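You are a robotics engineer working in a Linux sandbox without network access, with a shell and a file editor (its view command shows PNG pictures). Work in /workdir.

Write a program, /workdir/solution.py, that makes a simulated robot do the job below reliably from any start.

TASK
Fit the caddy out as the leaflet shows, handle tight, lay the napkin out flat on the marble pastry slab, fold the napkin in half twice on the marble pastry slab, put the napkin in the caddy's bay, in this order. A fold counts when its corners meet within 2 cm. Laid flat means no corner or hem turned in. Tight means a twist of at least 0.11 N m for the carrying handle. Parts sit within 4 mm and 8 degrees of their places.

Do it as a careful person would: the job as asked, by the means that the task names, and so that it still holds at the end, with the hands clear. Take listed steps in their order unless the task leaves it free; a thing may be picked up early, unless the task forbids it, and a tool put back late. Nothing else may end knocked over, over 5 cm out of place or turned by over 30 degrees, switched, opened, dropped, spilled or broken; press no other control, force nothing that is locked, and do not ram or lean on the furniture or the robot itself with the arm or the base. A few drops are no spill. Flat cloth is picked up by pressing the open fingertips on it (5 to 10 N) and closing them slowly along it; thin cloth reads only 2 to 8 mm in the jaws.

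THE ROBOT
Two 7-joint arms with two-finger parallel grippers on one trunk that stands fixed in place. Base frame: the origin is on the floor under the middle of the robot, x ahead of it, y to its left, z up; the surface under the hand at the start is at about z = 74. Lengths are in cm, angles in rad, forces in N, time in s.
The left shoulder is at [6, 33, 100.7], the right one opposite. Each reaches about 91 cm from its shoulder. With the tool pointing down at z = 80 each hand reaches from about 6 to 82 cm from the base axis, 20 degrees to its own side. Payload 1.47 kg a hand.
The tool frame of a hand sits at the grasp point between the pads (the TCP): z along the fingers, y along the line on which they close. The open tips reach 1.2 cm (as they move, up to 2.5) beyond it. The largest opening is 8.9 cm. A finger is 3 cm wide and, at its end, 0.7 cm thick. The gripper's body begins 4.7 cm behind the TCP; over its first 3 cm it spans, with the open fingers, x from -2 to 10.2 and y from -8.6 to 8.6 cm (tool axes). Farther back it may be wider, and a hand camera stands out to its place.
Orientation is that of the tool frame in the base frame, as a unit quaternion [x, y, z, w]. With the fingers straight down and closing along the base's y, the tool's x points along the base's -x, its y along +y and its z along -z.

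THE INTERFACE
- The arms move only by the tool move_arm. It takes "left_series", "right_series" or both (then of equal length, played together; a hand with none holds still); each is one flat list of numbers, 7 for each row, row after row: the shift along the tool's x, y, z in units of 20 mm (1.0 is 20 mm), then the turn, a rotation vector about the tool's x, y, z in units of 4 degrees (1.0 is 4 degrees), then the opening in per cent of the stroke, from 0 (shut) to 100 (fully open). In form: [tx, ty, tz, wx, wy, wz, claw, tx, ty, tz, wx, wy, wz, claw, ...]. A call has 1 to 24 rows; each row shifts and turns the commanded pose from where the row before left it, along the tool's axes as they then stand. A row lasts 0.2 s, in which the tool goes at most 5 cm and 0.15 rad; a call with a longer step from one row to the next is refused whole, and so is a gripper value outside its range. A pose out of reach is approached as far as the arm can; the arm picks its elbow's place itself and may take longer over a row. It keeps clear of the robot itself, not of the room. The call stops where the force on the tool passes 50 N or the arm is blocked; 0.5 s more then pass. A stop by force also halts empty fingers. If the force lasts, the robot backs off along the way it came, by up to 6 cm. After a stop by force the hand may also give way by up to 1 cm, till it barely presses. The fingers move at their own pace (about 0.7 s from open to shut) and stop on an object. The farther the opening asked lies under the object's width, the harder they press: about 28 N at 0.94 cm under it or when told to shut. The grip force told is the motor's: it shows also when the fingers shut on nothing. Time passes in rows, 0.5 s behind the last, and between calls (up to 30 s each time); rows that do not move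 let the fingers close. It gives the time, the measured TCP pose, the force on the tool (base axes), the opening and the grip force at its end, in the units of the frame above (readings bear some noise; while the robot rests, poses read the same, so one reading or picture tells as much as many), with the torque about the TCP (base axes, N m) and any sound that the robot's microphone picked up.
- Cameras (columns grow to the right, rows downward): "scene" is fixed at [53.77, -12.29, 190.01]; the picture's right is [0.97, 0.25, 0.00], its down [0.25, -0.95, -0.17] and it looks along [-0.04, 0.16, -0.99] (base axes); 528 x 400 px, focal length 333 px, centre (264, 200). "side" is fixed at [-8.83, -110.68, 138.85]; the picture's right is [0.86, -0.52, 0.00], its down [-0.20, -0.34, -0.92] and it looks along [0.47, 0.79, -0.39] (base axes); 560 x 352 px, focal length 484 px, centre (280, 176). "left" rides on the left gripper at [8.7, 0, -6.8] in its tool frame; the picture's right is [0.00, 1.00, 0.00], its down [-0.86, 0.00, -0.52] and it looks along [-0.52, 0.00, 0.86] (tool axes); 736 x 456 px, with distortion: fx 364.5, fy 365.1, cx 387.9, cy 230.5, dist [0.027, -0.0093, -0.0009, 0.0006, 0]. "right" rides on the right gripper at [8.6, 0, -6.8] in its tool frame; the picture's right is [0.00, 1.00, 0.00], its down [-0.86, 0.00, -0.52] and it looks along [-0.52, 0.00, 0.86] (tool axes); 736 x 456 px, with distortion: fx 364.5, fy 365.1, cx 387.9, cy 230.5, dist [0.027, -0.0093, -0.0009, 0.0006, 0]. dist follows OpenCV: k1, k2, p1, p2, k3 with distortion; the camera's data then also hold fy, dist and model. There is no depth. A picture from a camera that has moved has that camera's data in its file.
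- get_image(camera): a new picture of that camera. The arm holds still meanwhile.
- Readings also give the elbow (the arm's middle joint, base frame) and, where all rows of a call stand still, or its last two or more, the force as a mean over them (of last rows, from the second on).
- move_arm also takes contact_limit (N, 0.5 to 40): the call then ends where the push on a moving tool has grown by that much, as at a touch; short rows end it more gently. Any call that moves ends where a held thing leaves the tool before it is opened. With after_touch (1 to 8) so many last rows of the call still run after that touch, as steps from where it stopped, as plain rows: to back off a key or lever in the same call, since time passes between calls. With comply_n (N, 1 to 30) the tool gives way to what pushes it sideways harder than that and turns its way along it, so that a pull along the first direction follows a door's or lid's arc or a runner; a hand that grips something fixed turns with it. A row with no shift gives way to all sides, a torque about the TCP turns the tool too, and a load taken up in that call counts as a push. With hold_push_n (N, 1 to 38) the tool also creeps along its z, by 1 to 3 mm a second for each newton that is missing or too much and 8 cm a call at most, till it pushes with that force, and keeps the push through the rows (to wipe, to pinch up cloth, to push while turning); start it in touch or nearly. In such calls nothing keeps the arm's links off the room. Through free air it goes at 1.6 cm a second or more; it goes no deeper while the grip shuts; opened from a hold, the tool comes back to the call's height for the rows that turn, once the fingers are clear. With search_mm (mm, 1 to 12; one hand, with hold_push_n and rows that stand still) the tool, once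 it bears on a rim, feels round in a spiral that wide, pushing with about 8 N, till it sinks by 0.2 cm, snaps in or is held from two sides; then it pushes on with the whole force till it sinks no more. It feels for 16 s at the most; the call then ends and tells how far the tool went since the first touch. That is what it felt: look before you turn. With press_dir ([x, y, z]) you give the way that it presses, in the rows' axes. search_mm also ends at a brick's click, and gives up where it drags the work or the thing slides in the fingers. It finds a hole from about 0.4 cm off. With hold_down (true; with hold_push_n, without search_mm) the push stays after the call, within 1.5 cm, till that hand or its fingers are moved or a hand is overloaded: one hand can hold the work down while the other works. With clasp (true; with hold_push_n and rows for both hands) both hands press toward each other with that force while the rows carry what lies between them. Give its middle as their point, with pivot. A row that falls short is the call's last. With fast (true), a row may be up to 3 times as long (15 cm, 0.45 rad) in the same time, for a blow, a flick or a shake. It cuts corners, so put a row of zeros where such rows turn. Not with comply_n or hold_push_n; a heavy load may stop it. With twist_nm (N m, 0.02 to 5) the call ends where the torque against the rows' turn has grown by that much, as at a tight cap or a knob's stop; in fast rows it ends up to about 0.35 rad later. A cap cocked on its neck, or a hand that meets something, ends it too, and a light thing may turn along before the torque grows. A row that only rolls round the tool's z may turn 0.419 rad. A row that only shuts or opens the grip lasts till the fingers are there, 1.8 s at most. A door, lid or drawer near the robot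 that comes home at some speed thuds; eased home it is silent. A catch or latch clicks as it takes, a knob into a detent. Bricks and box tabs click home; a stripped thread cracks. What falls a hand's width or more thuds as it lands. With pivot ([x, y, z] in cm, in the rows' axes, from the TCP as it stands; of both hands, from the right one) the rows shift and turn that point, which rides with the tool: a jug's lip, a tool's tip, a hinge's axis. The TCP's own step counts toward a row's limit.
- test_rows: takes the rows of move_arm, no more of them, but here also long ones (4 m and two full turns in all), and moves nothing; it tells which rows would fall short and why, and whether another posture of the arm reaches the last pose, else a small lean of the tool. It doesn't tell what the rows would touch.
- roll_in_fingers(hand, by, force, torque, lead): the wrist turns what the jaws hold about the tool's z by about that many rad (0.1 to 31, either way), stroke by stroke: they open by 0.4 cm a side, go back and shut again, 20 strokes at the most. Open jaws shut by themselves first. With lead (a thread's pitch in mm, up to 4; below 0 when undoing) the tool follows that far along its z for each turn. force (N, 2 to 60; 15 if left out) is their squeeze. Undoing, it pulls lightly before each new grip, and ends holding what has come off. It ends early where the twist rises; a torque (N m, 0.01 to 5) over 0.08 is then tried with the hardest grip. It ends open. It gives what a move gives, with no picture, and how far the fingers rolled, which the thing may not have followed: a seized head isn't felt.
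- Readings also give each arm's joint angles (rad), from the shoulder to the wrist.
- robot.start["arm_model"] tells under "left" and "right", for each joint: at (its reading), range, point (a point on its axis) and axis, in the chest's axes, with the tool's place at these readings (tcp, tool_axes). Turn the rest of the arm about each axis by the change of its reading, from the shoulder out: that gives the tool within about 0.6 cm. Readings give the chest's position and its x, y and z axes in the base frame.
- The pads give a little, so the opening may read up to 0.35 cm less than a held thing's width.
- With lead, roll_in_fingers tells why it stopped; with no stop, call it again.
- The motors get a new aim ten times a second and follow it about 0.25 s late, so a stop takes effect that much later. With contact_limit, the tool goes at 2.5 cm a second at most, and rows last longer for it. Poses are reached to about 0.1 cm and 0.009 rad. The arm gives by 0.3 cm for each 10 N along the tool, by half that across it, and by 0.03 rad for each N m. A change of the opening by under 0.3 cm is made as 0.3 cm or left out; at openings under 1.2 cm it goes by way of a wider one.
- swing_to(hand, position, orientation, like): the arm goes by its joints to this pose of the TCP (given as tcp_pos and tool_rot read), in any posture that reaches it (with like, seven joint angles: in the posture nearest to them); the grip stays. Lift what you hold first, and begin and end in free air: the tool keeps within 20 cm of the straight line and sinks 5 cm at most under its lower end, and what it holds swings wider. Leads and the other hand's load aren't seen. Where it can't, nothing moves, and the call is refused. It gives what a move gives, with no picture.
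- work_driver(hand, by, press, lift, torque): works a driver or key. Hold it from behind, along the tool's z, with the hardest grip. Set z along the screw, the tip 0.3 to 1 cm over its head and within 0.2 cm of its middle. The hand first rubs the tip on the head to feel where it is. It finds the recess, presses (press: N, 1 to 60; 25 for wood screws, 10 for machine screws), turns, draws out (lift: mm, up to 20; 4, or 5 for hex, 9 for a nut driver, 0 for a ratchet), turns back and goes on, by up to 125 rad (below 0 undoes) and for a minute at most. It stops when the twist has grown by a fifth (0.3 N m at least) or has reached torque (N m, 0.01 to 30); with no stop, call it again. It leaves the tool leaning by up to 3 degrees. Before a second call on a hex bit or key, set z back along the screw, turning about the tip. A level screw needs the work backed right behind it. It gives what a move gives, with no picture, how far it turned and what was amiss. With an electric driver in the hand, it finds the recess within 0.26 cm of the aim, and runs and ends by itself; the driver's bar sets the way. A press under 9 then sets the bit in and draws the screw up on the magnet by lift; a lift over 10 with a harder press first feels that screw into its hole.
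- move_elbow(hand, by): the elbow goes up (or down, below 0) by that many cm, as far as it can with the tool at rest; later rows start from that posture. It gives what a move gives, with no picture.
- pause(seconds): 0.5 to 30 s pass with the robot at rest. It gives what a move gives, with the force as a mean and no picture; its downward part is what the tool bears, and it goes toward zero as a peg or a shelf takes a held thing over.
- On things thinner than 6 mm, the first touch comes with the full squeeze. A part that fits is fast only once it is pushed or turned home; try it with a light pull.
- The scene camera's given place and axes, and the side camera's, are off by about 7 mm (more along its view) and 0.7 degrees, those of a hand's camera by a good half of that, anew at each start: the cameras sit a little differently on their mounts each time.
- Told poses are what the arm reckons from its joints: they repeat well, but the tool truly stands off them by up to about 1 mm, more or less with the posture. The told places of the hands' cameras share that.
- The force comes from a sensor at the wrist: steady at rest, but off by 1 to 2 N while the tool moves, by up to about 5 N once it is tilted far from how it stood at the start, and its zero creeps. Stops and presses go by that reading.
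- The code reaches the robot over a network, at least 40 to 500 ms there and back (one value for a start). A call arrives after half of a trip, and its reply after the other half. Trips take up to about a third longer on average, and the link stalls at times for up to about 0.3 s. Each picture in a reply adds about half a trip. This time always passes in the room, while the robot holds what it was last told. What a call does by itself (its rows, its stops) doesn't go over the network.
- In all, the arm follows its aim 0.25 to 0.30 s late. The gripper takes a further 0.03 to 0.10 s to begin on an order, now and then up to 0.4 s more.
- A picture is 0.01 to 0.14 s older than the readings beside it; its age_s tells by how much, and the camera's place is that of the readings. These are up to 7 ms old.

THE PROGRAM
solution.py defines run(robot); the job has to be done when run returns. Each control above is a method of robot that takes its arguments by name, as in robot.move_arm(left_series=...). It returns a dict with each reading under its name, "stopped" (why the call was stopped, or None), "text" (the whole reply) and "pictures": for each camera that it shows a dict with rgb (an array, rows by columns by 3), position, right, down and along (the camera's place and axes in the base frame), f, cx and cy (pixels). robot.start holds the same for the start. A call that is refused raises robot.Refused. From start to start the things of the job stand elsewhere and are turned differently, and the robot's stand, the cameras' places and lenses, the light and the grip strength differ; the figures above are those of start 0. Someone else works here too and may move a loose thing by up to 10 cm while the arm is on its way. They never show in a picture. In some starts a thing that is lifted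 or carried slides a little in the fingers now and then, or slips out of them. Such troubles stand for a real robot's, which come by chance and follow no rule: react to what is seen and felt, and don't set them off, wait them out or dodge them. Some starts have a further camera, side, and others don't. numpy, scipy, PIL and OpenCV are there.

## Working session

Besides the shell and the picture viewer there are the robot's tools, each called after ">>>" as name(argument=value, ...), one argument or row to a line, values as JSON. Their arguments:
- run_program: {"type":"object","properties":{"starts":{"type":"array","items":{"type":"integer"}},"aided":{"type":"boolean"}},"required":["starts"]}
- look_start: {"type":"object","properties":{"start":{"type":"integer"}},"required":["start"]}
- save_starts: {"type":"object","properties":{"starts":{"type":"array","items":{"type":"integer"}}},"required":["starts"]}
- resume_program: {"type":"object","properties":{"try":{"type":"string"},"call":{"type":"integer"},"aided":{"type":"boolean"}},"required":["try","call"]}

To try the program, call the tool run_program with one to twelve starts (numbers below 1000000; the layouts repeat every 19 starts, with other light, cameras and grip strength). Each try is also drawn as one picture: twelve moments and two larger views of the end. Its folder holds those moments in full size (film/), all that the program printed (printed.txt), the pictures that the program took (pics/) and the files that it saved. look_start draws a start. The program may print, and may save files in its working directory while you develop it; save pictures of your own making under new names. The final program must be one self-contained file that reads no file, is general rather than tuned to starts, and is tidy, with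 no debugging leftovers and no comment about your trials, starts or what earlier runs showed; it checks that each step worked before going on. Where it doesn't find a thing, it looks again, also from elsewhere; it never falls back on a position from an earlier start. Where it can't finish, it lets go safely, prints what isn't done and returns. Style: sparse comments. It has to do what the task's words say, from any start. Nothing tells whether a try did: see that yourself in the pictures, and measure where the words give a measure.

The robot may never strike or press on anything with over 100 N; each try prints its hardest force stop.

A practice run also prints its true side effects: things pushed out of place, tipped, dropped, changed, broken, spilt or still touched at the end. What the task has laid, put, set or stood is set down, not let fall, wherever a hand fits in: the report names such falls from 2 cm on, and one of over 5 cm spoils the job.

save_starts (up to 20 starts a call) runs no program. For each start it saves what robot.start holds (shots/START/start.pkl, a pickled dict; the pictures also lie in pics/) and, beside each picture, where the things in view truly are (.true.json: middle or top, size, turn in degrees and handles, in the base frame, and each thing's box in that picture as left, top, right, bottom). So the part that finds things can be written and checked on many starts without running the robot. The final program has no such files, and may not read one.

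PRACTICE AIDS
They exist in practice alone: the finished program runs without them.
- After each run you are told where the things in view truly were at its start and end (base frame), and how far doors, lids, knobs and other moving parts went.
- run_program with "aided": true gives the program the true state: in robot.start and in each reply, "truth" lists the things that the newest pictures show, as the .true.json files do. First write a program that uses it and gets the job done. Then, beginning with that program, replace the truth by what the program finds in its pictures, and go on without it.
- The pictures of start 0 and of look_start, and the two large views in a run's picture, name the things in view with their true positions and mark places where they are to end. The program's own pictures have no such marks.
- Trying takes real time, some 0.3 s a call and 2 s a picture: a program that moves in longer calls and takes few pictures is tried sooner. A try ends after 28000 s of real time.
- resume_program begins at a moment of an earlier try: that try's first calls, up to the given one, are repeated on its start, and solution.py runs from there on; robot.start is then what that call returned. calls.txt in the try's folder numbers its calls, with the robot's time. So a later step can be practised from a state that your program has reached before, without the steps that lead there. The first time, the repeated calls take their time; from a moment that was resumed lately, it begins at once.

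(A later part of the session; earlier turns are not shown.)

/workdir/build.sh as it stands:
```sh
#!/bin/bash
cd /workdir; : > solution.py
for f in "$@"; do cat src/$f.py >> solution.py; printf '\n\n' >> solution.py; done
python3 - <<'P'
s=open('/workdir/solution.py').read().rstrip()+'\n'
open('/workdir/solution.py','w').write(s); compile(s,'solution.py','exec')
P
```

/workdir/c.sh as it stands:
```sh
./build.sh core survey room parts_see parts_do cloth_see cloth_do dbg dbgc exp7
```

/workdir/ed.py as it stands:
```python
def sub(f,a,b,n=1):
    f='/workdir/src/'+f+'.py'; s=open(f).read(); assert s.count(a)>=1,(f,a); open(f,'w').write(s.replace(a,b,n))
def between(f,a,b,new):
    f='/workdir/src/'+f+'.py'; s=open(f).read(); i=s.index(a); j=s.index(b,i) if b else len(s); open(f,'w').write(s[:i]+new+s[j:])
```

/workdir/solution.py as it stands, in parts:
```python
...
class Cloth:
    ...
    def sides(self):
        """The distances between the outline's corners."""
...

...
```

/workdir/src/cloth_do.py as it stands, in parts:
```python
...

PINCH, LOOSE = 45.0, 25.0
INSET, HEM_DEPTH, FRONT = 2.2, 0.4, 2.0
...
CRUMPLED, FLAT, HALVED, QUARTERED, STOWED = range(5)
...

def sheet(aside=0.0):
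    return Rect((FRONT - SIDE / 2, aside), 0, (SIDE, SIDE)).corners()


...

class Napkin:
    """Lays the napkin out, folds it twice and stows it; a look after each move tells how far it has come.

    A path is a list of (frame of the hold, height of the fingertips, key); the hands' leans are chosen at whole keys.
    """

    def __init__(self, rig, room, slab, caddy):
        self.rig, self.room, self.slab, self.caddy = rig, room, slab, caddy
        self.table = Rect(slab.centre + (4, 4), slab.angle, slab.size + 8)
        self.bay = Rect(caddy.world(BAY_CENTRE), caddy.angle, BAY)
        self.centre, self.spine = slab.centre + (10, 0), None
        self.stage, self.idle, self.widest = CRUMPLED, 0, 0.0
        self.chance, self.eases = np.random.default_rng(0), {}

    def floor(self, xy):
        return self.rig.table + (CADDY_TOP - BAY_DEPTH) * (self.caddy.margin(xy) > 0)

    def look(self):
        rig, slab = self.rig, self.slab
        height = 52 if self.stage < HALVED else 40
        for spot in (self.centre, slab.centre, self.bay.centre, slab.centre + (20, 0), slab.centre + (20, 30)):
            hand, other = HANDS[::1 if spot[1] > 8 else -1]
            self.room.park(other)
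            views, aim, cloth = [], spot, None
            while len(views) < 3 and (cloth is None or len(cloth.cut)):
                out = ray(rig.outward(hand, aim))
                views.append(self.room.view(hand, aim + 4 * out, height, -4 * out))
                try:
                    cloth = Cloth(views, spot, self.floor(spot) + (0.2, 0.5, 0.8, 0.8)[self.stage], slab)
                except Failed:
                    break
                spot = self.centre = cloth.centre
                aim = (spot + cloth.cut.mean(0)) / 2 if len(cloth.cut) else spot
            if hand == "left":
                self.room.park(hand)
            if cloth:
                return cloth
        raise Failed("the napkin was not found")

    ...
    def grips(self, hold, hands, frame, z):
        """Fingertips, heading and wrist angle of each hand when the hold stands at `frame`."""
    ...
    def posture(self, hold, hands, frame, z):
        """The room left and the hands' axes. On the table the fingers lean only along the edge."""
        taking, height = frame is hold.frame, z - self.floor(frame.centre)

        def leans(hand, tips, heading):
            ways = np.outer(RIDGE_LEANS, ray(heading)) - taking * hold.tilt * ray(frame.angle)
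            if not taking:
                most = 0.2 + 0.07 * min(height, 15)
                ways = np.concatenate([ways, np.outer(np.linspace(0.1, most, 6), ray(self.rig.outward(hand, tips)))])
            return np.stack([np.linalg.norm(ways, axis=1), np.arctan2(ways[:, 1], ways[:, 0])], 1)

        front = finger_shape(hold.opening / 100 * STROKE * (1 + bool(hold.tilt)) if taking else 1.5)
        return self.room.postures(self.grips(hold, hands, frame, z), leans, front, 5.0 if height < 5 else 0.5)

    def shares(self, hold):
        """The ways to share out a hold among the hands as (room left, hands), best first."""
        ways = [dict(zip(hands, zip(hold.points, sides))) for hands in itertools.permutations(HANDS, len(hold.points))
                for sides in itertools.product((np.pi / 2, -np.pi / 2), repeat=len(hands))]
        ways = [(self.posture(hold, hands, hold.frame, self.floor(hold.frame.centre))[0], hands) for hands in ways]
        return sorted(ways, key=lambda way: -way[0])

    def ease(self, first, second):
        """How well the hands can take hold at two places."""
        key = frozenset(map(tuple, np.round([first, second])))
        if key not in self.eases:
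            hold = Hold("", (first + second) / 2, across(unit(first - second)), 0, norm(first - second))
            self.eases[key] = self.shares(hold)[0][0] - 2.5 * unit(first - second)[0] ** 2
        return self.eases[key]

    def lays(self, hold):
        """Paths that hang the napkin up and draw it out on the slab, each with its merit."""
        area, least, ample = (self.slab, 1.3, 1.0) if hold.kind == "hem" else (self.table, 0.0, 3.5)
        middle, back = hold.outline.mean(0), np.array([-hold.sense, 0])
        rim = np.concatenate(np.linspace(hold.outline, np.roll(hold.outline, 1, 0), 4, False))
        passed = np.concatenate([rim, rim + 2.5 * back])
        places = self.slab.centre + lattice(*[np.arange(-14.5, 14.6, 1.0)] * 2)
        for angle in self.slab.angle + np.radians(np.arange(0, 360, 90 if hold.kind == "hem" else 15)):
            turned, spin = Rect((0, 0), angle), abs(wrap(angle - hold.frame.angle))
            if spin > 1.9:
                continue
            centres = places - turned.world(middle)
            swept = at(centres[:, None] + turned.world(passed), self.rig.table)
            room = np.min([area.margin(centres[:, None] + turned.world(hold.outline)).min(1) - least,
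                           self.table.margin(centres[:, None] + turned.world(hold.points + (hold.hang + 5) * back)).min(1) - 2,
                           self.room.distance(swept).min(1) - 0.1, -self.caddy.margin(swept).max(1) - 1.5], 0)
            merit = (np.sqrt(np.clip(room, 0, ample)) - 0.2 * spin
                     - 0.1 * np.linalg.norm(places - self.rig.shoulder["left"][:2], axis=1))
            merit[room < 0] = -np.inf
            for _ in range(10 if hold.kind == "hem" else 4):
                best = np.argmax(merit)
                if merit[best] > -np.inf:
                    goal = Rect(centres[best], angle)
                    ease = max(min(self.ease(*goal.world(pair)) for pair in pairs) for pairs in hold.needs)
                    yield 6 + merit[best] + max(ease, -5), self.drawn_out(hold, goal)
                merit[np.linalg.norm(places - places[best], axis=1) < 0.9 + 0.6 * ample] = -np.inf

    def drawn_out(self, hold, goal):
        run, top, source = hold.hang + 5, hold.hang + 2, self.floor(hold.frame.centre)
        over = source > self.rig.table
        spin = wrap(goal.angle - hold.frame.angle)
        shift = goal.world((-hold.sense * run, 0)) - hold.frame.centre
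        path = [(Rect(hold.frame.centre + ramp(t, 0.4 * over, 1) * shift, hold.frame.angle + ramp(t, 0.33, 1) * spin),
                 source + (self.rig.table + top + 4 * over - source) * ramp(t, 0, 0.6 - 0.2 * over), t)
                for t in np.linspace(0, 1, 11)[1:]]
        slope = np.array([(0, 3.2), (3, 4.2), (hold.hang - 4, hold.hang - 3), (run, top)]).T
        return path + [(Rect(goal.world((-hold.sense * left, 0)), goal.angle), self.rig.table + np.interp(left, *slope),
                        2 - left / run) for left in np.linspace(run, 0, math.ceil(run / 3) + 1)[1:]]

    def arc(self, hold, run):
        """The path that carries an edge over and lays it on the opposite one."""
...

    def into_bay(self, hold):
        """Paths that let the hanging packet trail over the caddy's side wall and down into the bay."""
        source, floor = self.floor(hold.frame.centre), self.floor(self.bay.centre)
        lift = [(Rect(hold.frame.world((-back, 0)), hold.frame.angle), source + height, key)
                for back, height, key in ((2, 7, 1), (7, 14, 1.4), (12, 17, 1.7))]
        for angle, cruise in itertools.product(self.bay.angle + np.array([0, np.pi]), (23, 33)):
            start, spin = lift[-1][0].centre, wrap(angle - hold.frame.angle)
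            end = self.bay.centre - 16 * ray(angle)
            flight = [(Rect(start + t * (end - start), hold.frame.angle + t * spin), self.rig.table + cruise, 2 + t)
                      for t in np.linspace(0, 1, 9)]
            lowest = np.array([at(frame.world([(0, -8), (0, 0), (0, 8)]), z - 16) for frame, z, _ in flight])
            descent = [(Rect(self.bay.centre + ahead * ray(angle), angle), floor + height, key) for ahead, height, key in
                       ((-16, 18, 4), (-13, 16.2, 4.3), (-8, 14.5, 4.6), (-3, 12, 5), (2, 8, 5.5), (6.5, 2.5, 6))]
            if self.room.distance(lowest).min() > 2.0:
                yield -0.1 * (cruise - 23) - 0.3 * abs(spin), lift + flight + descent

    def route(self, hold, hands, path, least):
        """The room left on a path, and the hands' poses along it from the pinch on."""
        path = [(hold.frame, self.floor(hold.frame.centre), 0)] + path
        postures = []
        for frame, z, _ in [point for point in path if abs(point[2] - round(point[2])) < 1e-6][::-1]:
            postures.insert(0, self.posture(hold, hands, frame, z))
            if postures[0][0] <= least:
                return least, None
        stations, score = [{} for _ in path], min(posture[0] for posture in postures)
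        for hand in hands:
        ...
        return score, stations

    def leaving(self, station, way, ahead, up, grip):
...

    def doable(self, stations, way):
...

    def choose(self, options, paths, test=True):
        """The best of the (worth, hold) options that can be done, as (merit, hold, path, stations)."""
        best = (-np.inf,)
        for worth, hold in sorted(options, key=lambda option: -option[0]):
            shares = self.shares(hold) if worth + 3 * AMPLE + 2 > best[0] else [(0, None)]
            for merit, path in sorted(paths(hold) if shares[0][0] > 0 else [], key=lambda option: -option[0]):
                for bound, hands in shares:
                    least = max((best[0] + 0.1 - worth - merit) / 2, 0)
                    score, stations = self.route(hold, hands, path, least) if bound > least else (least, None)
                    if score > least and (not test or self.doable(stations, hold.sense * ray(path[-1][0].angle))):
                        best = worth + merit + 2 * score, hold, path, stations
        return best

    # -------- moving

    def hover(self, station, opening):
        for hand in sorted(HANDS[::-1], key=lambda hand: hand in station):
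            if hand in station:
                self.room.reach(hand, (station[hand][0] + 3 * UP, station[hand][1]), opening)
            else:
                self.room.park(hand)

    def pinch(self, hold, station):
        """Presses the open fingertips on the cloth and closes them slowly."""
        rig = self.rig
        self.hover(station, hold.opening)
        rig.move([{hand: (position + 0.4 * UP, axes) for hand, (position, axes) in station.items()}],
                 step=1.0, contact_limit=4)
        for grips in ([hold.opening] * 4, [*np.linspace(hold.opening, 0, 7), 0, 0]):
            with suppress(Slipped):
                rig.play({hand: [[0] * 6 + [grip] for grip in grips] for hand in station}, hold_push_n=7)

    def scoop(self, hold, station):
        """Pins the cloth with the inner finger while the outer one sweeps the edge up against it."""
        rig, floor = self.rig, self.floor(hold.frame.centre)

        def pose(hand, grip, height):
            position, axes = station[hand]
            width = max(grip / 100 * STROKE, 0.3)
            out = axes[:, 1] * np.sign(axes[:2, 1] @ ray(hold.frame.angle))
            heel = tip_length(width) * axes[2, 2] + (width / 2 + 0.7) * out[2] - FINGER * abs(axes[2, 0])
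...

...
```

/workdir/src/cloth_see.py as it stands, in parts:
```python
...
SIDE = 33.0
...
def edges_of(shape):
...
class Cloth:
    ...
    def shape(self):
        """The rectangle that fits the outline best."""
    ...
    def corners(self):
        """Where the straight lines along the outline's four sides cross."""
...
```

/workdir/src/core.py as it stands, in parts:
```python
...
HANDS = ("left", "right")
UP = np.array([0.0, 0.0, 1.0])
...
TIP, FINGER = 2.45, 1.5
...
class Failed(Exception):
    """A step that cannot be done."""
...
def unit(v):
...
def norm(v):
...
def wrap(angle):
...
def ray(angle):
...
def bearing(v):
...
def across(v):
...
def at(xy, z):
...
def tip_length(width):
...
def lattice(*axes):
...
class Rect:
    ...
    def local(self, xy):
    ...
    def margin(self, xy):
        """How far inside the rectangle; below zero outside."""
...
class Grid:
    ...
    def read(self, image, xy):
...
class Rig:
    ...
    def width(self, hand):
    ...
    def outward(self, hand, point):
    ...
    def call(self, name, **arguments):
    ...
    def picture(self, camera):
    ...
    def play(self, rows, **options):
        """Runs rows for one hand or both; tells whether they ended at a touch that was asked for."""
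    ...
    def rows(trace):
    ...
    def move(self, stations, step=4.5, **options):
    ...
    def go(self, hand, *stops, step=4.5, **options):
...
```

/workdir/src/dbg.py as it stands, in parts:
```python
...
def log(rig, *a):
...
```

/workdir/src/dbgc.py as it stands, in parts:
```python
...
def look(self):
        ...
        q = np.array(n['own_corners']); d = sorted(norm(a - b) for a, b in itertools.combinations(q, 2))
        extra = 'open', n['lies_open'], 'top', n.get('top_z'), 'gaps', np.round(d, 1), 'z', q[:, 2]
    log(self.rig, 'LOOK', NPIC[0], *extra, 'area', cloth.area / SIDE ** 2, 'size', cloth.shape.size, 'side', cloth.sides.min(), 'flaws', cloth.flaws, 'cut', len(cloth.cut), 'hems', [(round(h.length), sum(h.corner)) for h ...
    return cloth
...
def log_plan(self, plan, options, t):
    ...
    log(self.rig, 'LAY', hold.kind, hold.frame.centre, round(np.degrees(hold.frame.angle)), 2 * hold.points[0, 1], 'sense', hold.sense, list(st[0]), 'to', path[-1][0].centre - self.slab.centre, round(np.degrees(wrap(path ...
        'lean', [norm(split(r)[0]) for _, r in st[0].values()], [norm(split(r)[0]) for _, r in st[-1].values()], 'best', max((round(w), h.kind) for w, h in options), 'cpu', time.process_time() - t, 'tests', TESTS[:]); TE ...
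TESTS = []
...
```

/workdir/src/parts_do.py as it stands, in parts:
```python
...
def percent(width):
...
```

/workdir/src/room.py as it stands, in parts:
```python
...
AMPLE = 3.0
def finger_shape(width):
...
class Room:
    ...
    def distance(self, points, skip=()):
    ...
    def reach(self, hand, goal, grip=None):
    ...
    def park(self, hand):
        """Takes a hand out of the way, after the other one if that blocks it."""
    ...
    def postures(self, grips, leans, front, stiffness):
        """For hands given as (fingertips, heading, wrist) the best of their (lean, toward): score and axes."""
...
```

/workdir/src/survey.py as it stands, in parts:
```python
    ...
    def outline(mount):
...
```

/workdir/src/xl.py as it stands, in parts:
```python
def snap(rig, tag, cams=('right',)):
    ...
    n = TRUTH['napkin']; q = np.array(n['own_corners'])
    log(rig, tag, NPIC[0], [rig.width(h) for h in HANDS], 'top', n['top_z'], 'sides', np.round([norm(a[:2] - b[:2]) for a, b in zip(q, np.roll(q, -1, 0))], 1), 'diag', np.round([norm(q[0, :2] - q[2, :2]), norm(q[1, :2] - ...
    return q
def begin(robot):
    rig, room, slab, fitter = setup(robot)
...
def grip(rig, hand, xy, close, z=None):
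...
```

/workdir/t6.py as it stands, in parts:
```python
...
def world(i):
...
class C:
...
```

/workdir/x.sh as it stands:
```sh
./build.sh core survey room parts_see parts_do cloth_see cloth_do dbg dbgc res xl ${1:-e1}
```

View /tmp/a.png

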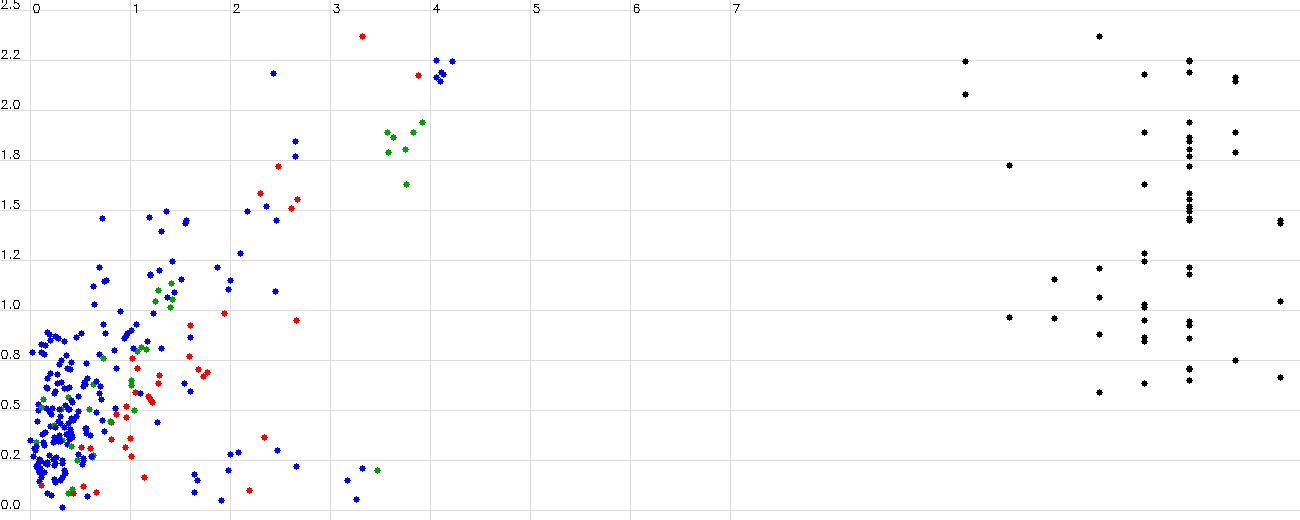

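```bash
cd /workdir && python - <<'E'
from ed import *
between('cloth_do','PINCH, LOOSE','def sheet(', '''LOOSE = 25.0
INSET, FRONT = 2.2, 2.0
RIDGE_LEANS = np.linspace(-0.36, 0.36, 7)
DENT = 1.0
VARIANTS = {"A": dict(bite=2.4, width=4.0, tilt=0.02, pinned=False), "B": dict(bite=3.7, width=3.4, tilt=0.003, pinned=True),
            "C": dict(bite=3.4, width=4.0, tilt=0.022, pinned=True), "D": dict(bite=4.3, width=4.0, tilt=0.003, pinned=False),
            "E": dict(bite=2.6, width=3.4, tilt=0.024, pinned=True)}


class Hold:
    """A way to set fingers down across an edge of the napkin, of one hand or of two that stand `span` apart.

    The inner finger stands `bite` inside the edge when the jaws are `width` open; pinned, it stays there as they move.
    The frame lies between the shut fingertips, with x outward. The cloth is drawn along x (sense 1) or against it
    (sense -1, which turns it over). A tilt lowers the outer finger.
    """

    def __init__(self, kind, edge, out, bite, width=4.0, pinned=True, tilt=0.0, span=0.0, sense=1, layers=1):
        self.kind, self.depth = kind, bite - (not pinned) * width / 2
        self.frame = Rect(edge - self.depth * out, bearing(out))
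        self.points = np.array([(0, span / 2), (0, -span / 2)] if span else [(0, 0)], float)
        self.width, self.pinned, self.tilt, self.sense = width, pinned, tilt, sense
        self.thinnest = 0.06 if layers == 1 else 0.28
        self.tag = bite, width, pinned, tilt

    def spreading(self, outline, needs):
        """Notes the outline that the lay should give, and the pairs of places that the next step will need."""
        self.outline = np.multiply(outline, (self.sense, 1.0))
        self.needs = [np.multiply(pairs, (self.sense, 1.0)) for pairs in needs]
        self.hang = abs(self.outline[:, 0]).max()
        return self

    def like(self, other):
        return (self.kind == other.kind and norm(self.frame.centre - other.frame.centre) < 4
                and abs(wrap(self.frame.angle - other.frame.angle)) < 0.4)


''')
between('cloth_do','def sheet(','class Napkin', '''def sheet(front, aside=0.0):
    return Rect((front - SIDE / 2, aside), 0, (SIDE, SIDE)).corners()


def whole(hold, front):
    """A hold that leaves the whole napkin open, with its leading hem at `front`."""
    a, b, c, d = Rect((front - SIDE / 2, 0), 0, [SIDE - 7] * 2).corners()
    return hold.spreading(sheet(front), [[(a, b), (c, d)], [(b, c), (d, a)]])


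def by_tip(place, out, bite, sense):
    end = FRONT - SIDE * math.sqrt(2)
    return Hold("tip", place, out, bite, pinned=False, tilt=0.008, sense=sense).spreading(
        [(FRONT, 0), (end + 15, 12), (end, 0), (end + 15, -12)],
        [[[(end + 3, 0), (end + 13, 10 * side)] for side in (-1, 1)]])


def by_hem(hem, sense, pinch, inset=INSET):
    span = min(hem.length, SIDE) - 2 * inset
    hold = Hold("hem" if hem.length > SIDE - 3.5 else "part", hem.ends.mean(0), -hem.inward, span=span, sense=sense, **pinch)
    front = pinch["bite"] - 0.4
    if hold.kind == "hem":
        return whole(hold, front)
    side = 1 if hem.corner[1] > hem.corner[0] else -1
    near = side * (span / 2 + inset)
    return hold.spreading(sheet(front, near - side * SIDE / 2), [[[(front - INSET, near), (front - SIDE + INSET, near)]]])


def by_stroke(place, out, bite, beyond):
    return [(-short, Hold("stroke", place, out, bite, min(bite + beyond, 8.4) - short, tilt=-0.01)) for short in (0, 1, 2)]


def ways_to_spread(cloth, deeper, pinch):
    """Holds that may open the napkin further, each with its worth."""
    for sense in (1, -1):
        for hem in cloth.hems:
            if hem.length > 13:
                worth = 20 + 5 * sum(hem.corner) if hem.length > SIDE - 3.5 else 0.55 * hem.length - 1 + 3 * sum(hem.corner)
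                yield worth, by_hem(hem, sense, pinch)
        for likeness, place, out in cloth.tips():
            yield 5 * likeness + 0.3 * (norm(place - cloth.centre) - 20), by_tip(place, out, 4.0 + deeper, sense)


def ways_to_turn(cloth, pinch, inset):
    """Holds that lay the nearly open napkin anew, by a hem with few dents and best with the other side up."""
    dents = np.array([depth for depth, _, _ in cloth.dents] * 2)
    for index, edge in enumerate(cloth.edges):
        for sense in (1, -1):
            gaps = np.linalg.norm(cloth.outline[:, None] - np.linspace(*edge.ends, 7)[1:-1], axis=-1).min(0)
            yield (26 - 5 * sense - 1.5 * dents[3 * index:3 * index + 4].sum() / 2 - 2 * gaps.max(),
                   by_hem(edge, sense, pinch, inset))


''')
between('cloth_do','        self.centre, self.spine =','    def floor', '''        self.centre, self.spines = slab.centre + (10, 0), []
        self.idle, self.widest, self.dented, self.stroked = 0, 0.0, np.inf, False
        self.chance, self.eases, self.barred = np.random.default_rng(int(1000 * rig.table)), {}, []

''')
sub('cloth_do','52 if self.stage < HALVED else 40','42 if self.spines else 52')
sub('cloth_do','(0.2, 0.5, 0.8, 0.8)[self.stage]','0.2 + 0.25 * len(self.spines)')
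between('cloth_do','        taking, height = frame','    def shares','''        height = z - self.floor(frame.centre)
        down, out = height < 0.1, ray(frame.angle)

        def leans(hand, tips, heading):
            away = ray(self.rig.outward(hand, tips))
            # Under load the arm sags so that the finger nearer to its shoulder bears more.
            ways = np.outer(RIDGE_LEANS, ray(heading)) - down * (hold.tilt + 0.007 * out @ away) * out
            if not down:
                ways = np.concatenate([ways, np.outer(np.linspace(0.1, 0.2 + 0.07 * min(height, 15), 6), away)])
            return np.stack([np.linalg.norm(ways, axis=1), np.arctan2(ways[:, 1], ways[:, 0])], 1)

        frame = Rect(frame.centre + down * hold.pinned * hold.width / 2 * out, frame.angle)
        return self.room.postures(self.grips(hold, hands, frame, z), leans, finger_shape(hold.width if down else 1.5),
                                  5.0 if height < 5 else 0.5)

''')
sub('cloth_do','across(unit(first - second)), 0, norm(first - second))','across(unit(first - second)), 2, pinned=False, span=norm(first - second))')
between('cloth_do','    def lays(','    def drawn_out','''    def goals(self, hold):
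        """Frames at which a hold may end so that the napkin lies well, each with its merit."""
        exact, drawn = hold.kind in ("hem", "slide"), hold.kind != "slide"
        area, least, ample = (self.slab, 1.5, 1.5) if exact else (self.table, 0.0, 3.5)
        middle, back = hold.outline.mean(0), np.array([-hold.sense * drawn, 0])
        rim = np.concatenate(np.linspace(hold.outline, np.roll(hold.outline, 1, 0), 4, False))
        passed = np.concatenate([rim, rim + 2.5 * back])
        places = self.slab.centre + lattice(*[np.arange(-14.5, 14.6, 1.0)] * 2)
        for angle in self.slab.angle + np.radians(np.arange(0, 360, 90 if exact else 15)):
            turned, spin = Rect((0, 0), angle), abs(wrap(angle - hold.frame.angle))
            if spin > (1.9 if drawn else 0.8):
                continue
            centres = places - turned.world(middle)
            swept = at(centres[:, None] + turned.world(passed), self.rig.table)
            room = np.min([area.margin(centres[:, None] + turned.world(hold.outline)).min(1) - least,
                           self.table.margin(centres[:, None] + turned.world(hold.points + (hold.hang + 5) * back)).min(1) - 2,
                           self.room.distance(swept).min(1) - 0.1, -self.caddy.margin(swept).max(1) - 1.5], 0)
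            merit = (np.sqrt(np.clip(room, 0, ample)) - 0.2 * spin
                     - 0.1 * np.linalg.norm(places - self.rig.shoulder["left"][:2], axis=1))
            merit[room < 0] = -np.inf
            for _ in range(10 if exact else 4):
                best = np.argmax(merit)
                if merit[best] > -np.inf:
                    goal = Rect(centres[best], angle)
                    ease = max(min(self.ease(*goal.world(pair)) for pair in pairs) for pairs in hold.needs)
                    yield 6 + merit[best] + max(ease, -5), goal
                merit[np.linalg.norm(places - places[best], axis=1) < 0.9 + 0.6 * ample] = -np.inf

    def lays(self, hold):
        """Paths that hang the napkin up and draw it out on the slab."""
        return [(merit, self.drawn_out(hold, goal)) for merit, goal in self.goals(hold)]

''')
between('cloth_do','    def choose(',None,'''    def choose(self, options, paths, test=True):
        """The best of the (worth, hold) options that can be done, as (merit, hold, path, stations)."""
        best = (-np.inf,)
        for worth, hold in sorted(options, key=lambda option: -option[0]):
            if worth + 3 * AMPLE + 2 < best[0] or any(hold.like(other) for other in self.barred):
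                continue
            shares = self.shares(hold)
            for merit, path in sorted(paths(hold) if shares[0][0] > 0 else [], key=lambda option: -option[0]):
                for bound, hands in shares:
                    least = max((best[0] + 0.1 - worth - merit) / 2, 0)
                    score, stations = self.route(hold, hands, path, least) if bound > least else (least, None)
                    if score > least and (not test or self.doable(stations, hold.sense * ray(path[-1][0].angle))):
                        best = worth + merit + 2 * score, hold, path, stations
        return best

    # -------- moving

    def opened(self, hold, station, width):
        """The poses and grips that set the fingertips on the surface, `width` apart."""
        poses = {}
        for hand, (position, axes) in station.items():
            tips = position + TIP * axes[:, 2] + at(hold.pinned * width / 2 * ray(hold.frame.angle), FINGER * abs(axes[2, 0]))
            poses[hand] = tips - tip_length(width) * axes[:, 2], axes, percent(width)
        return poses

    def rub(self, stations, force):
        """Sets the fingertips down at the first station, and takes them through the others while they press."""
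        rig, first = self.rig, stations[0]
        for hand in sorted(HANDS[::-1], key=lambda hand: hand in first):
            if hand in first:
                self.room.reach(hand, (first[hand][0] + 3 * UP, first[hand][1]), first[hand][2])
            else:
                self.room.park(hand)
        rig.move([{hand: (position + 0.3 * UP, axes) for hand, (position, axes, _) in first.items()}], 1.0, contact_limit=4)
        for part in ([first] * 5, stations + stations[-1:] * 2):
            with suppress(Slipped):
                rig.play({hand: rig.rows([station[hand] for station in part]) for hand in first}, hold_push_n=force)

    def lift_off(self, hands):
        self.glide([{hand: (self.rig.pose(hand)[0] + 4 * UP,) for hand in hands}], 2)

    def stroke(self, hold, path, stations):
        """Pins the cloth with one finger while the other sweeps outward over it."""
        self.rub([self.opened(hold, stations[0], width) for width in np.linspace(0, hold.width, int(hold.width / 0.5))], 5)
        self.lift_off(stations[0])

    def slide(self, hold, path, stations):
        self.rub([self.opened(hold, station, hold.width) for station in stations], 5)
        self.lift_off(stations[0])
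        self.centre = path[-1][0].centre
        self.barred.clear()

    def holding(self, hold, hands):
        log(self.rig, 'widths', [self.rig.width(h) for h in hands])
        return all(self.rig.width(hand) > hold.thinnest for hand in hands)

    def glide(self, stations, step):
        """Moves on through the stations, also after a slip."""
        try:
            self.rig.move(stations, step)
        except Slipped:
            gaps = [sum(norm(pose[0] - self.rig.pose(hand)[0]) for hand, pose in station.items()) for station in stations]
            self.glide(stations[int(np.argmin(gaps)):], step)

    def let_go(self, way):
        """Opens the fingers a little above the surface and draws them off, so that the edge falls flat."""
        rig = self.rig
        station = {hand: rig.pose(hand) for hand in HANDS if rig.grip[hand] < 5}
        station = {hand: (at(position, max(position[2], self.floor(position) + TIP + 2 * (rig.width(hand) > 0.06))), axes)
                   for hand, (position, axes) in station.items()}
        if station:
            self.glide([station], 2)
            with suppress(Slipped):
                rig.move([{hand: (None, None, LOOSE) for hand in station} | {"rows": 3}])
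            self.glide([self.leaving(station, way, 3, 4, LOOSE)], 2)

    def put_down(self):
        """Lowers what is still held until the fingers bear, and lets go."""
        rig = self.rig
        for hand in HANDS:
            position = rig.pose(hand)[0]
            if rig.grip[hand] < 5 and rig.width(hand) > 0.06:
                with suppress(Halted):
                    rig.go(hand, (at(position, self.floor(position) + TIP + 3),), step=0.5, contact_limit=4)
        with suppress(Halted):
            self.let_go(np.zeros(2))

    def carry(self, hold, path, stations):
        """Pinches the cloth up and takes it along the path."""
        self.rub([self.opened(hold, stations[0], width) for width in np.linspace(hold.width, 0, int(hold.width / 0.4))], 7)
        hands, way, step = list(stations[0]), np.zeros(2), 3.0 if hold.kind in ("fold", "stow") else 4.5
        trial, self.stroked, self.dented = 3 + (hold.kind == "stow"), False, np.inf
        if self.holding(hold, hands):
            self.glide(stations[1:trial], step)
            if self.holding(hold, hands):
                hung = next(i for i, (_, _, key) in enumerate(path, 2) if key > (3.99 if hold.kind == "stow" else 0.99))
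                self.glide(stations[trial:hung], step)
                if hold.kind != "fold":
                    self.rig.call("pause", seconds=1.0)
                self.glide(stations[hung:], 2.0 if hold.kind == "stow" else step)
                self.holding(hold, hands)
                way = hold.sense * ray(path[-1][0].angle)
                self.centre = path[-1][0].centre - {"fold": 5, "stow": 5, "tip": 20}.get(hold.kind, 14) * way
                self.spines = {"fold": self.spines + [-way], "stow": self.spines[:1] + [way]}.get(hold.kind, [])
                self.barred.clear()
            else:
                self.glide([{hand: (position + 2.5 * UP, axes) for hand, (position, axes) in station.items()}
                            for station in stations[trial - 2::-1]], step)
        self.let_go(way)

    def attempt(self, options, paths, action):
        """Does the best of the options; tells whether there was one."""
        t = time.process_time()
        plan = self.choose(options, paths)[1:]
        log_plan(self, plan, options, t)
        if plan:
            try:
                action(*plan)
            except Halted as halt:
                log(self.rig, 'HALT', halt)
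                self.barred.append(plan[0])
                self.put_down()
        return bool(plan)

    # -------- the steps

    def pinch(self, names):
        return VARIANTS[names[self.chance.integers(len(names))]]

    def spread(self, cloth, options=None):
        if options is None:
            packet = cloth.area < 0.6 * SIDE ** 2 and cloth.area > 0.85 * cloth.shape.size.prod()
            stuck = packet or self.idle % 4 == 3
            options = [option for option in ways_to_spread(cloth, self.idle % 3 * 0.8, self.pinch("ABCDE"))
                       if not stuck or option[1].kind == "tip"]
        options = [(worth + min(self.idle, 4) * self.chance.normal(), hold) for worth, hold in options]
        if not self.attempt(options, self.lays, self.carry):
            outs = [ray(angle) for angle in np.arange(0, 2 * np.pi, 0.7)]
            options = [(0, by_tip(cloth.outline[np.argmax(cloth.outline @ out)], out, 5.0, 1)) for out in outs]
            if not self.attempt(options, self.lays, self.carry):
                self.barred.clear()

    def smooth(self, strokes):
        """Strokes the cloth outward at each (place, way out, bite, reach beyond); tells whether any could be made."""
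        self.stroked = True
        return any([self.attempt(by_stroke(*stroke), lambda hold: [(0, [(hold.frame, self.floor(hold.frame.centre), 0)])],
                                 self.stroke) for stroke in strokes])

    def shift(self, cloth):
        """Slides the open napkin to a better place on the slab, if there is one."""
        def paths(hold):
            for merit, goal in self.goals(hold):
                way, spin = goal.centre - hold.frame.centre, wrap(goal.angle - hold.frame.angle)
                steps = np.linspace(0, 1, math.ceil(max(norm(way) / 0.8, abs(spin) / 0.05)) + 2)[1:]
                if len(steps) > 3:
                    yield merit, [(Rect(hold.frame.centre + t * way, hold.frame.angle + t * spin), self.rig.table, t) for t in steps]

        return self.attempt([(0, whole(Hold("slide", cloth.shape.centre, -edge.inward, 3.5, 7.0, False), SIDE / 2))
                             for edge in edges_of(cloth.shape)[:2]], paths, self.slide)

    def lay_out(self, cloth):
        """One move toward the napkin lying flat on the slab; when it does, the first fold."""
        if cloth.area < 0.83 * SIDE ** 2 or max(depth for depth, _, _ in cloth.dents) > 6:
            return self.spread(cloth)
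        dents = [dent for dent in cloth.dents if dent[0] > DENT]
        dented, before = sum(depth for depth, _, _ in dents), self.dented
        astray = self.slab.margin(cloth.corners).min() < 0.2 or self.room.distance(at(cloth.corners, self.rig.table)).min() < 0.5
        if astray and self.idle < 8 and self.shift(cloth):
            return
        if dents and dented < before - 0.7:
            self.dented = dented
            if self.smooth([(place, out, max(4.8, depth + 1.5), depth) for depth, place, out in dents]):
                return
        if dents or astray or not (self.fold(cloth) or self.shift(cloth)):
            self.spread(cloth, list(ways_to_turn(cloth, self.pinch("ABCDE"), self.chance.choice([INSET, 4.5]))))

    def fold(self, cloth):
        options, pinch, inset = [], self.pinch("BCE"), self.chance.choice([3.0, 6.0])
        for edge in cloth.edges:
            hold = Hold("fold", edge.ends.mean(0), -edge.inward, span=edge.length - 2 * inset, sense=-1, **pinch)
            options.append((3 * edge.inward @ -ray(self.slab.angle), hold))
        return self.attempt(options, lambda hold: [(0, self.arc(hold, self.length(cloth, hold) - 2 * hold.depth + 0.1))], self.carry)

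    @staticmethod
    def length(cloth, hold):
        return cloth.shape.size[np.argmax(abs(cloth.shape.axes @ ray(hold.frame.angle)))]

    def fold_again(self, cloth):
        options = []
        for edge in sorted(edges_of(cloth.shape), key=lambda edge: edge.length)[:2]:
            prospect = self.choose(self.by_spine(cloth.shape.centre, -edge.inward), self.into_bay, False)[0]
            place = edge.ends.mean(0) + 0.8 * (0, 1, -1)[self.idle % 3] * edge.way
            options.append((max(prospect, -10), Hold("fold", place, -edge.inward, 3.3, tilt=0.03, sense=-1, layers=2)))
        return self.attempt(options, lambda hold: [(0, self.arc(hold, self.length(cloth, hold) - 2 * hold.depth - 1.0))], self.carry)

    def by_spine(self, middle, out):
        return [(0, Hold("stow", middle, out, STOW[0], STOW[0] + 1.0, tilt=STOW[1], sense=sense, layers=4)) for sense in STOW[2]]

    def spine(self, cloth):
        """The packet's edge along the last fold, and the open edge opposite."""
        return sorted(edges_of(cloth.shape), key=lambda edge: edge.inward @ self.spines[-1])[::3]

    def stow(self, cloth):
        edge = self.spine(cloth)[0]
        return self.attempt(self.by_spine(edge.ends.mean(0), -edge.inward), self.into_bay, self.carry)

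    def smooth_packet(self, cloth):
        """Strokes the edge that was last held, which tends to stand up or lie turned back."""
        edge = self.spine(cloth)[bool(self.caddy.margin(cloth.centre) < 0)]
        shares = (0.12, 0.88) if len(self.spines) == 1 else (0.5,)
        self.smooth([(edge.ends[0] + share * edge.length * edge.way, -edge.inward, 7.5, 0.3) for share in shares])

    def unfold(self, cloth):
        """Opens a fold that came out badly, if it can by the top layer's hem."""
        edge, once, self.spines = self.spine(cloth)[1], len(self.spines) == 1, []
        pinch = dict(bite=5.6, pinned=False)
        self.spread(cloth, [(30 - 3 * sense, by_hem(edge, sense, pinch, 4.5)) for sense in (1, -1)] if once else None)

    def misfit(self, cloth):
        """How far the outline is from that of a napkin folded as often as this one was."""
        size = np.array([HALF, SIDE if len(self.spines) == 1 else HALF])
        lengths = np.reshape([edge.length for edge in cloth.edges], (2, 2))
        return max(abs(lengths[:, np.argsort(lengths.sum(0))] - size).max(), max(dent[0] for dent in cloth.dents[::3]) - 0.3)

    def do(self):
        for _ in range(MOVES):
            cloth = self.look()
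            while self.spines and self.misfit(cloth) > 4:
                self.spines.pop()
            progress = cloth.area + 2 * SIDE ** 2 * len(self.spines)
            self.idle = 0 if progress > self.widest + 30 or progress < self.widest - 400 else self.idle + 1
            self.widest = max(self.widest, progress) if self.idle else progress
            log(self.rig, 'STAGE', len(self.spines), self.idle, self.spines and self.misfit(cloth))
            if not self.spines:
                self.lay_out(cloth)
            elif not self.stroked:
                self.smooth_packet(cloth)
            elif self.misfit(cloth) > TIGHT or self.idle > 9:
                self.unfold(cloth)
            elif len(self.spines) == 2 and self.bay.margin(cloth.outline).min() > -0.3:
                return
            elif not (self.fold_again if len(self.spines) == 1 else self.stow)(cloth):
                self.unfold(cloth)
        raise Failed("the napkin is not " + ("laid flat and folded", "folded a second time", "in the bay")[len(self.spines)])


MOVES, HALF, TIGHT = 30, 16.3, 1.2
STOW = [2.6, 0.06, (1, -1)]
''')
between('cloth_do','    def into_bay','    def route','''    def into_bay(self, hold):
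        """Paths that let the hanging packet trail over the caddy's side wall and down into the bay."""
        source, floor = self.floor(hold.frame.centre), self.floor(self.bay.centre)
        lift = [(Rect(hold.frame.world((-back, 0)), hold.frame.angle), source + height, key)
                for back, height, key in ((2, 7, 1), (7, 13, 1.4), (11, 16, 1.7))]
        for bearing_, cruise in itertools.product(self.bay.angle + np.array([0, np.pi]), (23, 33)):
            way, angle = ray(bearing_), bearing_ + np.pi * (hold.sense < 0)
            start, spin = lift[-1][0].centre, wrap(angle - hold.frame.angle)
            end = self.bay.centre - 16 * way
            flight = [(Rect(start + t * (end - start), hold.frame.angle + t * spin), self.rig.table + cruise, 2 + t)
                      for t in np.linspace(0, 1, 9)]
            lowest = np.array([at(frame.world([(0, -8), (0, 0), (0, 8)]), z - 16) for frame, z, _ in flight])
            descent = [(Rect(self.bay.centre + (ahead + 1.6 - hold.depth) * way, angle), floor + height, key) for ahead, height, key in
                       ((-16, 17, 4), (-13, 15.2, 4.3), (-8, 13.5, 4.6), (-3, 11.3, 5), (2, 7.6, 5.5), (6.5, 2.5, 6))]
            if self.room.distance(lowest).min() > 2.0:
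                yield -0.1 * (cruise - 23) - 0.3 * abs(spin), lift + flight + descent

''')
sub('dbgc',"""'side', cloth.sides.min(), 'flaws', cloth.flaws, 'cut'""","""'edges', [e.length for e in cloth.edges], 'dents', np.round([d[0] for d in cloth.dents], 1), 'cut'""")
sub('dbgc',"""'z', q[:, 2]""","""'z', np.round(q[:, 2] - 74, 1)
        if self.spines:
            w = self.spines[-1]; extra += 'local', np.round(Rect(q.mean(0), bearing(w)).local(q), 1)""")
sub('dbgc',"""'cpu', time""","""'tag', hold.tag, 'cpu', time""")
E
grep -n "def percent" -A2 src/*.py | head; cat t6.py; cat fake.py | head -70
```

```text
src/parts_do.py:17:def percent(width):
src/parts_do.py-18-    return min(100 * width / STROKE, 100)
src/parts_do.py-19-
"""dry run of flat -> fold -> fold -> stow for layouts"""
import sys,os,time; from tr import *; from fake import Fake
src=open('solution.py').read(); os.chdir('/tmp'); ns={}; exec(compile(src,'solution.py','exec'),ns); globals().update(ns); os.chdir('/workdir')
Fake.test_rows=lambda s,**k: dict(text='ok')
def world(i):
    T=truth(i); rob=Fake(start(i)); rob.thick=0.4; rig=Rig(rob); room=Room(rig); ns['LOG']=open(os.devnull,'w'); slab=Rect(T['marble pastry slab']['top'],0,SLAB); c=T['table caddy']
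    L=T.get('caddy leaflet',dict(centre=np.array(c['centre'][:2])+(30,8),yaw=-90))
    for level in range(1,5): room.add(f"leaflet {level}", Rect(L['centre'], np.radians(L['yaw']+90), (LEAFLET[0] * (1.25 - level / 4), LEAFLET[1])), 74+ LEAFLET_HEIGHT * level / 4, 0.3)
    rig.move([{h:rig.parked(h) for h in HANDS}])
    f=Fitter.__new__(Fitter); f.rig,f.room,f.slab,f.hand,f.places,f.seated,f.top=rig,room,slab,'left',{},set(SHAPES),76.8; f.note_caddy(Rect(c['centre'],np.radians(c['yaw']),CADDY))
    return Napkin(rig,room,slab,f.caddy)
class C:
    def __init__(s,r): s.shape=r
if __name__=='__main__':
  for i in map(int,sys.argv[1:]):
    nap=world(i); slab=nap.slab; out=[]; t0=time.time(); P=[]
    def lp(self,plan,options,t):
        P.append(plan)
        if not plan: out.append('NONE'); return
        hold,path,st=plan
        m=min(nap.room.margins(h,np.array([s[h][0] for s in st]),np.array([s[h][1] for s in st]),finger_shape(0)).min() for h in st[0])
        out.append('%s %s %d>%d m%.1f l%.2f/%.2f/%.2f %.0fs'%(hold.kind,''.join(h[0] for h in st[0]),np.degrees(wrap(hold.frame.angle)),np.degrees(wrap(path[-1][0].angle+np.pi*(hold.sense<0))),m,*[max(norm(split(r)[0]) for _,r in s.values()) for s in (st[0],st[-6],st[-1])],time.process_time()-t))
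    ns['log_plan']=lp
    nap.attempt([(0,by_hem(h,0.4,s)) for h in edges_of(Rect(slab.centre+(-3,3),0.1,(33,33))) for s in (1,-1)],nap.lays)
    if P[-1]:
        hold,path,_=P[-1]; g=path[-1][0]; sh=Rect(g.world(hold.outline.mean(0)),g.angle,(33,33)); out.append(str((sh.centre-slab.centre).round(1)))
        if nap.fold(C(sh)):
            a=P[-1][0].frame.angle; sh=Rect(sh.centre-8.25*ray(a),a,(16.5,33))
            if nap.fold_again(C(sh)):
                a=P[-1][0].frame.angle; sh=Rect(sh.centre-8.25*ray(a),a,(16.5,16.5))
                nap.stow(C(sh))
    print(i,'caddy',round(np.degrees(nap.caddy.angle)),' | '.join(out),flush=True)
"""Kinematics-only stand-in for the robot, to catch plain bugs; pictures come from a callback."""
import numpy as np, pickle
from scipy.spatial.transform import Rotation as R
class Fake:
    class Refused(Exception): pass
    def __init__(s,start):
        s.start=start; s.st={k:v for k,v in start.items() if k!='pictures'}; s.t=0
    def out(s): return dict(s.st,stopped=None,text='',time_s=s.t)
    def move_arm(s,**k):
        for h in ('left','right'):
            if h+'_series' in k:
                rows=np.reshape(k[h+'_series'],(-1,7)); assert 1<=len(rows)<=24
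                p=np.array(s.st[h+'_tcp_pos'],float); r=R.from_quat(s.st[h+'_tool_rot'])
                for w in rows:
                    assert np.linalg.norm(w[:3])*2<=5 and np.radians(np.linalg.norm(w[3:6])*4)<=0.15,w
                    p=p+r.apply(w[:3]*2); r=r*R.from_rotvec(np.radians(w[3:6]*4))
                s.st[h+'_tcp_pos']=p; s.st[h+'_tool_rot']=r.as_quat(); s.st[h+'_gripper_width']=max(rows[-1,6]*0.089,getattr(s,'thick',0.2))
                x=r.as_matrix()[:,0]; sh=np.array([6,33 if h=='left' else -33]); a=np.arctan2(x[1],x[0])-np.arctan2(p[1]-sh[1],p[0]-sh[0])
                s.st[h+'_joint angles']=[0]*6+[(a+np.pi)%(2*np.pi)-np.pi]
        s.t+=0.2*len(rows)+0.8; return s.out()
    def pause(s,seconds): s.t+=seconds; return s.out()
    def roll_in_fingers(s,**k): return dict(s.out(),text='tight')
    def get_image(s,camera): return dict(pictures={camera:s.start['pictures'][camera]})
```

```bash
cd /workdir && python - <<'E'
s=open('t6.py').read()
s=s.replace("def __init__(s,r): s.shape=r","def __init__(s,r): s.shape=r; s.edges=edges_of(r); s.centre=r.centre; s.corners=r.corners()")
s=s.replace("for s in (st[0],st[-6],st[-1])]","for s in (st[0],st[-min(6,len(st))],st[-1])]")
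i=s.index("    nap.attempt([(0,by_hem"); 
s=s[:i]+'''    nap.shift(C(Rect(slab.centre+(5,-6),0.2,(33,33))))
    nap.attempt([(0,by_hem(h,s,VARIANTS['B'])) for h in edges_of(Rect(slab.centre+(-3,3),0.1,(33,33))) for s in (1,-1)],nap.lays,nap.carry)
    if P[-1]:
        hold,path,_=P[-1]; g=path[-1][0]; sh=Rect(g.world(hold.outline.mean(0)),g.angle,(33,33)); out.append(str((sh.centre-slab.centre).round(1)))
        n=len(out); nap.smooth([(c-1.5*unit(c-sh.centre),unit(c-sh.centre),4.8,1.5) for c in sh.corners()]+[(e.ends.mean(0)+3*e.inward,-e.inward,4.8,3) for e in edges_of(sh)]); out[n:]=['strokes '+''.join(o[7] if o[0]=='s' else '-' for o in out[n:])]
        if nap.fold(C(sh)):
            a=P[-1][0].frame.angle; sh=Rect(sh.centre-8.25*ray(a),a,(16.5,33)); n=len(out); nap.smooth_packet(C(sh)); out[n:]=[''.join(o[7] if o[0]=='s' else '-' for o in out[n:])]
            if nap.fold_again(C(sh)):
                a=P[-1][0].frame.angle; sh=Rect(sh.centre-8.25*ray(a),a,(16.5,16.5)); n=len(out); nap.smooth_packet(C(sh))
                out[n:]=[''.join(o[7] if o[0]=='s' else '-' for o in out[n:])]
                if nap.stow(C(sh)): out.append(str(P[-1][0].sense)); n=len(out); nap.smooth_packet(C(Rect(nap.bay.centre,nap.bay.angle,(16.3,16.3)))); out[n:]=[''.join(o[7] if o[0]=='s' else '-' for o in out[n:])]
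    print(i,'caddy',round(np.degrees(nap.caddy.angle)),' | '.join(out),flush=True)
'''
open('t6.py','w').write(s)
E
./c.sh; python t6.py 0 2 3 5 9 12 15 16 2>&1 | cut -c1-330
```

```text
0 caddy -173 slide r -78>-89 m7.0 l0.00/0.00/0.00 1s | hem lr 5>0 m3.5 l0.01/0.00/0.00 2s | [1.5 1.5] | strokes rrrlrrll | fold lr 0>-180 m4.7 l0.01/0.00/0.00 0s | lr | fold r -90>90 m2.8 l0.03/0.02/0.10 0s | l | stow l -90>-173 m3.4 l0.07/0.10/0.00 0s | 1 | l
2 caddy -87 slide r -78>-89 m7.0 l0.00/0.00/0.00 1s | hem rl -174>-180 m5.8 l0.00/0.14/0.00 2s | [-3.5 -1.5] | strokes lllrllrr | fold lr 0>-180 m3.9 l0.12/0.00/0.00 0s | lr | fold r -90>90 m6.8 l0.03/0.00/0.00 0s | l | stow l -90>-87 m3.9 l0.07/0.00/0.00 0s | 1 | r
3 caddy -173 slide r -78>-89 m7.0 l0.00/0.00/0.00 0s | hem rl -174>-180 m4.2 l0.00/0.33/0.00 2s | [-3.5  1.5] | strokes rlrrllrr | fold rl -180>0 m4.7 l0.00/0.03/0.15 0s | rr | fold r -90>90 m4.7 l0.03/0.00/0.00 0s | r | stow r -90>6 m6.0 l0.06/0.00/0.00 0s | 1 | r
5 caddy -91 slide r -78>-89 m7.0 l0.00/0.00/0.00 1s | hem rl -174>-180 m2.7 l0.00/0.23/0.00 2s | [-3.5  2.5] | strokes rlrrllrr | fold lr 0>-180 m6.1 l0.24/0.00/0.00 0s | lr | fold r -90>90 m6.9 l0.03/0.00/0.00 0s | l | stow l -90>-91 m3.9 l0.07/0.00/0.00 0s | 1 | r
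9 caddy 0 slide r -78>-89 m7.0 l0.00/0.00/0.00 1s | hem rl -174>-180 m2.0 l0.00/0.14/0.00 1s | [-4.5 -3.5] | strokes llrrllrr | fold lr 0>-180 m2.1 l0.12/0.00/0.00 0s | lr | fold r -90>90 m6.8 l0.03/0.00/0.00 0s | l | stow l -90>-180 m6.1 l0.07/0.00/0.00 0s | 1 | l
12 caddy -80 slide l -78>-89 m7.0 l0.01/0.01/0.01 0s | hem lr 5>-180 m4.9 l0.01/0.04/0.00 2s | [-3.5  1.5] | strokes lrllllll | fold lr 0>-180 m5.6 l0.01/0.00/0.00 0s | ll | fold l -90>90 m6.8 l0.04/0.00/0.00 0s | l | stow l -90>-80 m3.9 l0.07/0.00/0.00 0s | 1 | r
15 caddy 94 slide r -78>-89 m7.0 l0.00/0.00/0.00 1s | hem rl -174>90 m2.6 l0.00/0.50/0.24 2s | [-4.5  1.5] | strokes lrrrlrrl | fold lr 0>-180 m3.6 l0.36/0.00/0.00 0s | lr | fold r -90>90 m3.1 l0.03/0.02/0.12 0s | l | stow l -90>94 m6.1 l0.07/0.00/0.00 0s | -1 | l
16 caddy -81 slide r -78>-89 m7.0 l0.00/0.00/0.00 1s | hem rl -174>-180 m6.2 l0.00/0.23/0.00 2s | [-3.5 -2.5] | strokes llrrllrr | fold lr 0>-180 m2.7 l0.01/0.00/0.00 0s | lr | fold r -90>90 m6.8 l0.03/0.00/0.00 0s | l | stow r -90>-81 m3.9 l0.06/0.00/0.00 0s | 1 | r
```

```bash
cd /workdir && python - <<'E'
from ed import *
sub('cloth_do','itertools.permutations(HANDS, len','itertools.permutations(HANDS[::-1], len')
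E
cat > src/e1.py <<'E'
def main(rig, nap):
    global MOVES
    MOVES = 9
    inner = nap.let_go
    def let_go(way):
        inner(way)
        if norm(way): rig.picture('right')
    nap.let_go = let_go
    nap.do()
E
./x.sh e1
```

```text
(no output)
```

>>> resume_program(
  try="013_start57",
  call=178,
  aided=true,
)

```text
start 57: the program ran to its end; ended at 832 s after 159 calls; force stops 0; side effects: none; picture: runs/055_start57/film.png
truly, at the start (base frame, cm): table caddy middle [49.7, 17.4, 75.9], turned -173.0 degrees; salt shaker middle [47.1, 45.4, 78.3], turned 26.0 degrees; pepper shaker middle [29.7, 27.0, 78.3], turned -6.0 degrees; toothpick holder middle [54.3, 36.6, 78.1], turned -55.0 degrees; mustard pot middle [40.3, 42.1, 77.1], turned 21.0 degrees; mustard pot lid middle [48.0, 36.5, 76.3], turned -90.0 degrees; carrying handle middle [54.0, 42.7, 81.1], turned -90.0 degrees; napkin middle [59.7, -26.4, 75.8], its own corners [[60.0, -35.2, 74.1], [51.9, -27.5, 74.2], [65.6, -15.0, 74.1], [74.9, -27.7, 74.1]], 31% lying open; marble pastry slab top [49.5, -19.5, 74.0], turned 90.0 degrees; caddy's bay top [49.3, 20.3, 75.6], turned -173.0 degrees; small maple board middle [43.5, 25.5, 74.5], turned -90.0 degrees; handle block middle [54.0, 42.7, 75.8], turned -90.0 degrees; caddy leaflet middle [80.1, 14.1, 87.3], turned -89.0 degrees
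truly, at the end (base frame, cm): table caddy middle [49.7, 17.4, 75.9], turned -173.0 degrees; salt shaker middle [47.1, 45.4, 78.3], turned 26.0 degrees; pepper shaker middle [29.7, 27.0, 78.3], turned -6.0 degrees; toothpick holder middle [54.3, 36.6, 78.1], turned -55.0 degrees; mustard pot middle [40.3, 42.1, 77.1], turned 21.0 degrees; mustard pot lid middle [48.0, 36.5, 76.3], turned -90.0 degrees; carrying handle middle [54.0, 42.7, 81.1], turned -90.0 degrees; napkin middle [35.4, -15.1, 74.3], its own corners [[34.1, 0.8, 74.7], [32.3, -30.8, 75.0], [27.8, -31.2, 74.1], [29.4, 1.8, 74.3]], 44% lying open; marble pastry slab top [49.5, -19.5, 74.0], turned 90.0 degrees; caddy's bay top [49.4, 20.3, 75.6], turned -173.0 degrees; small maple board middle [43.5, 25.5, 74.5], turned -90.0 degrees
```

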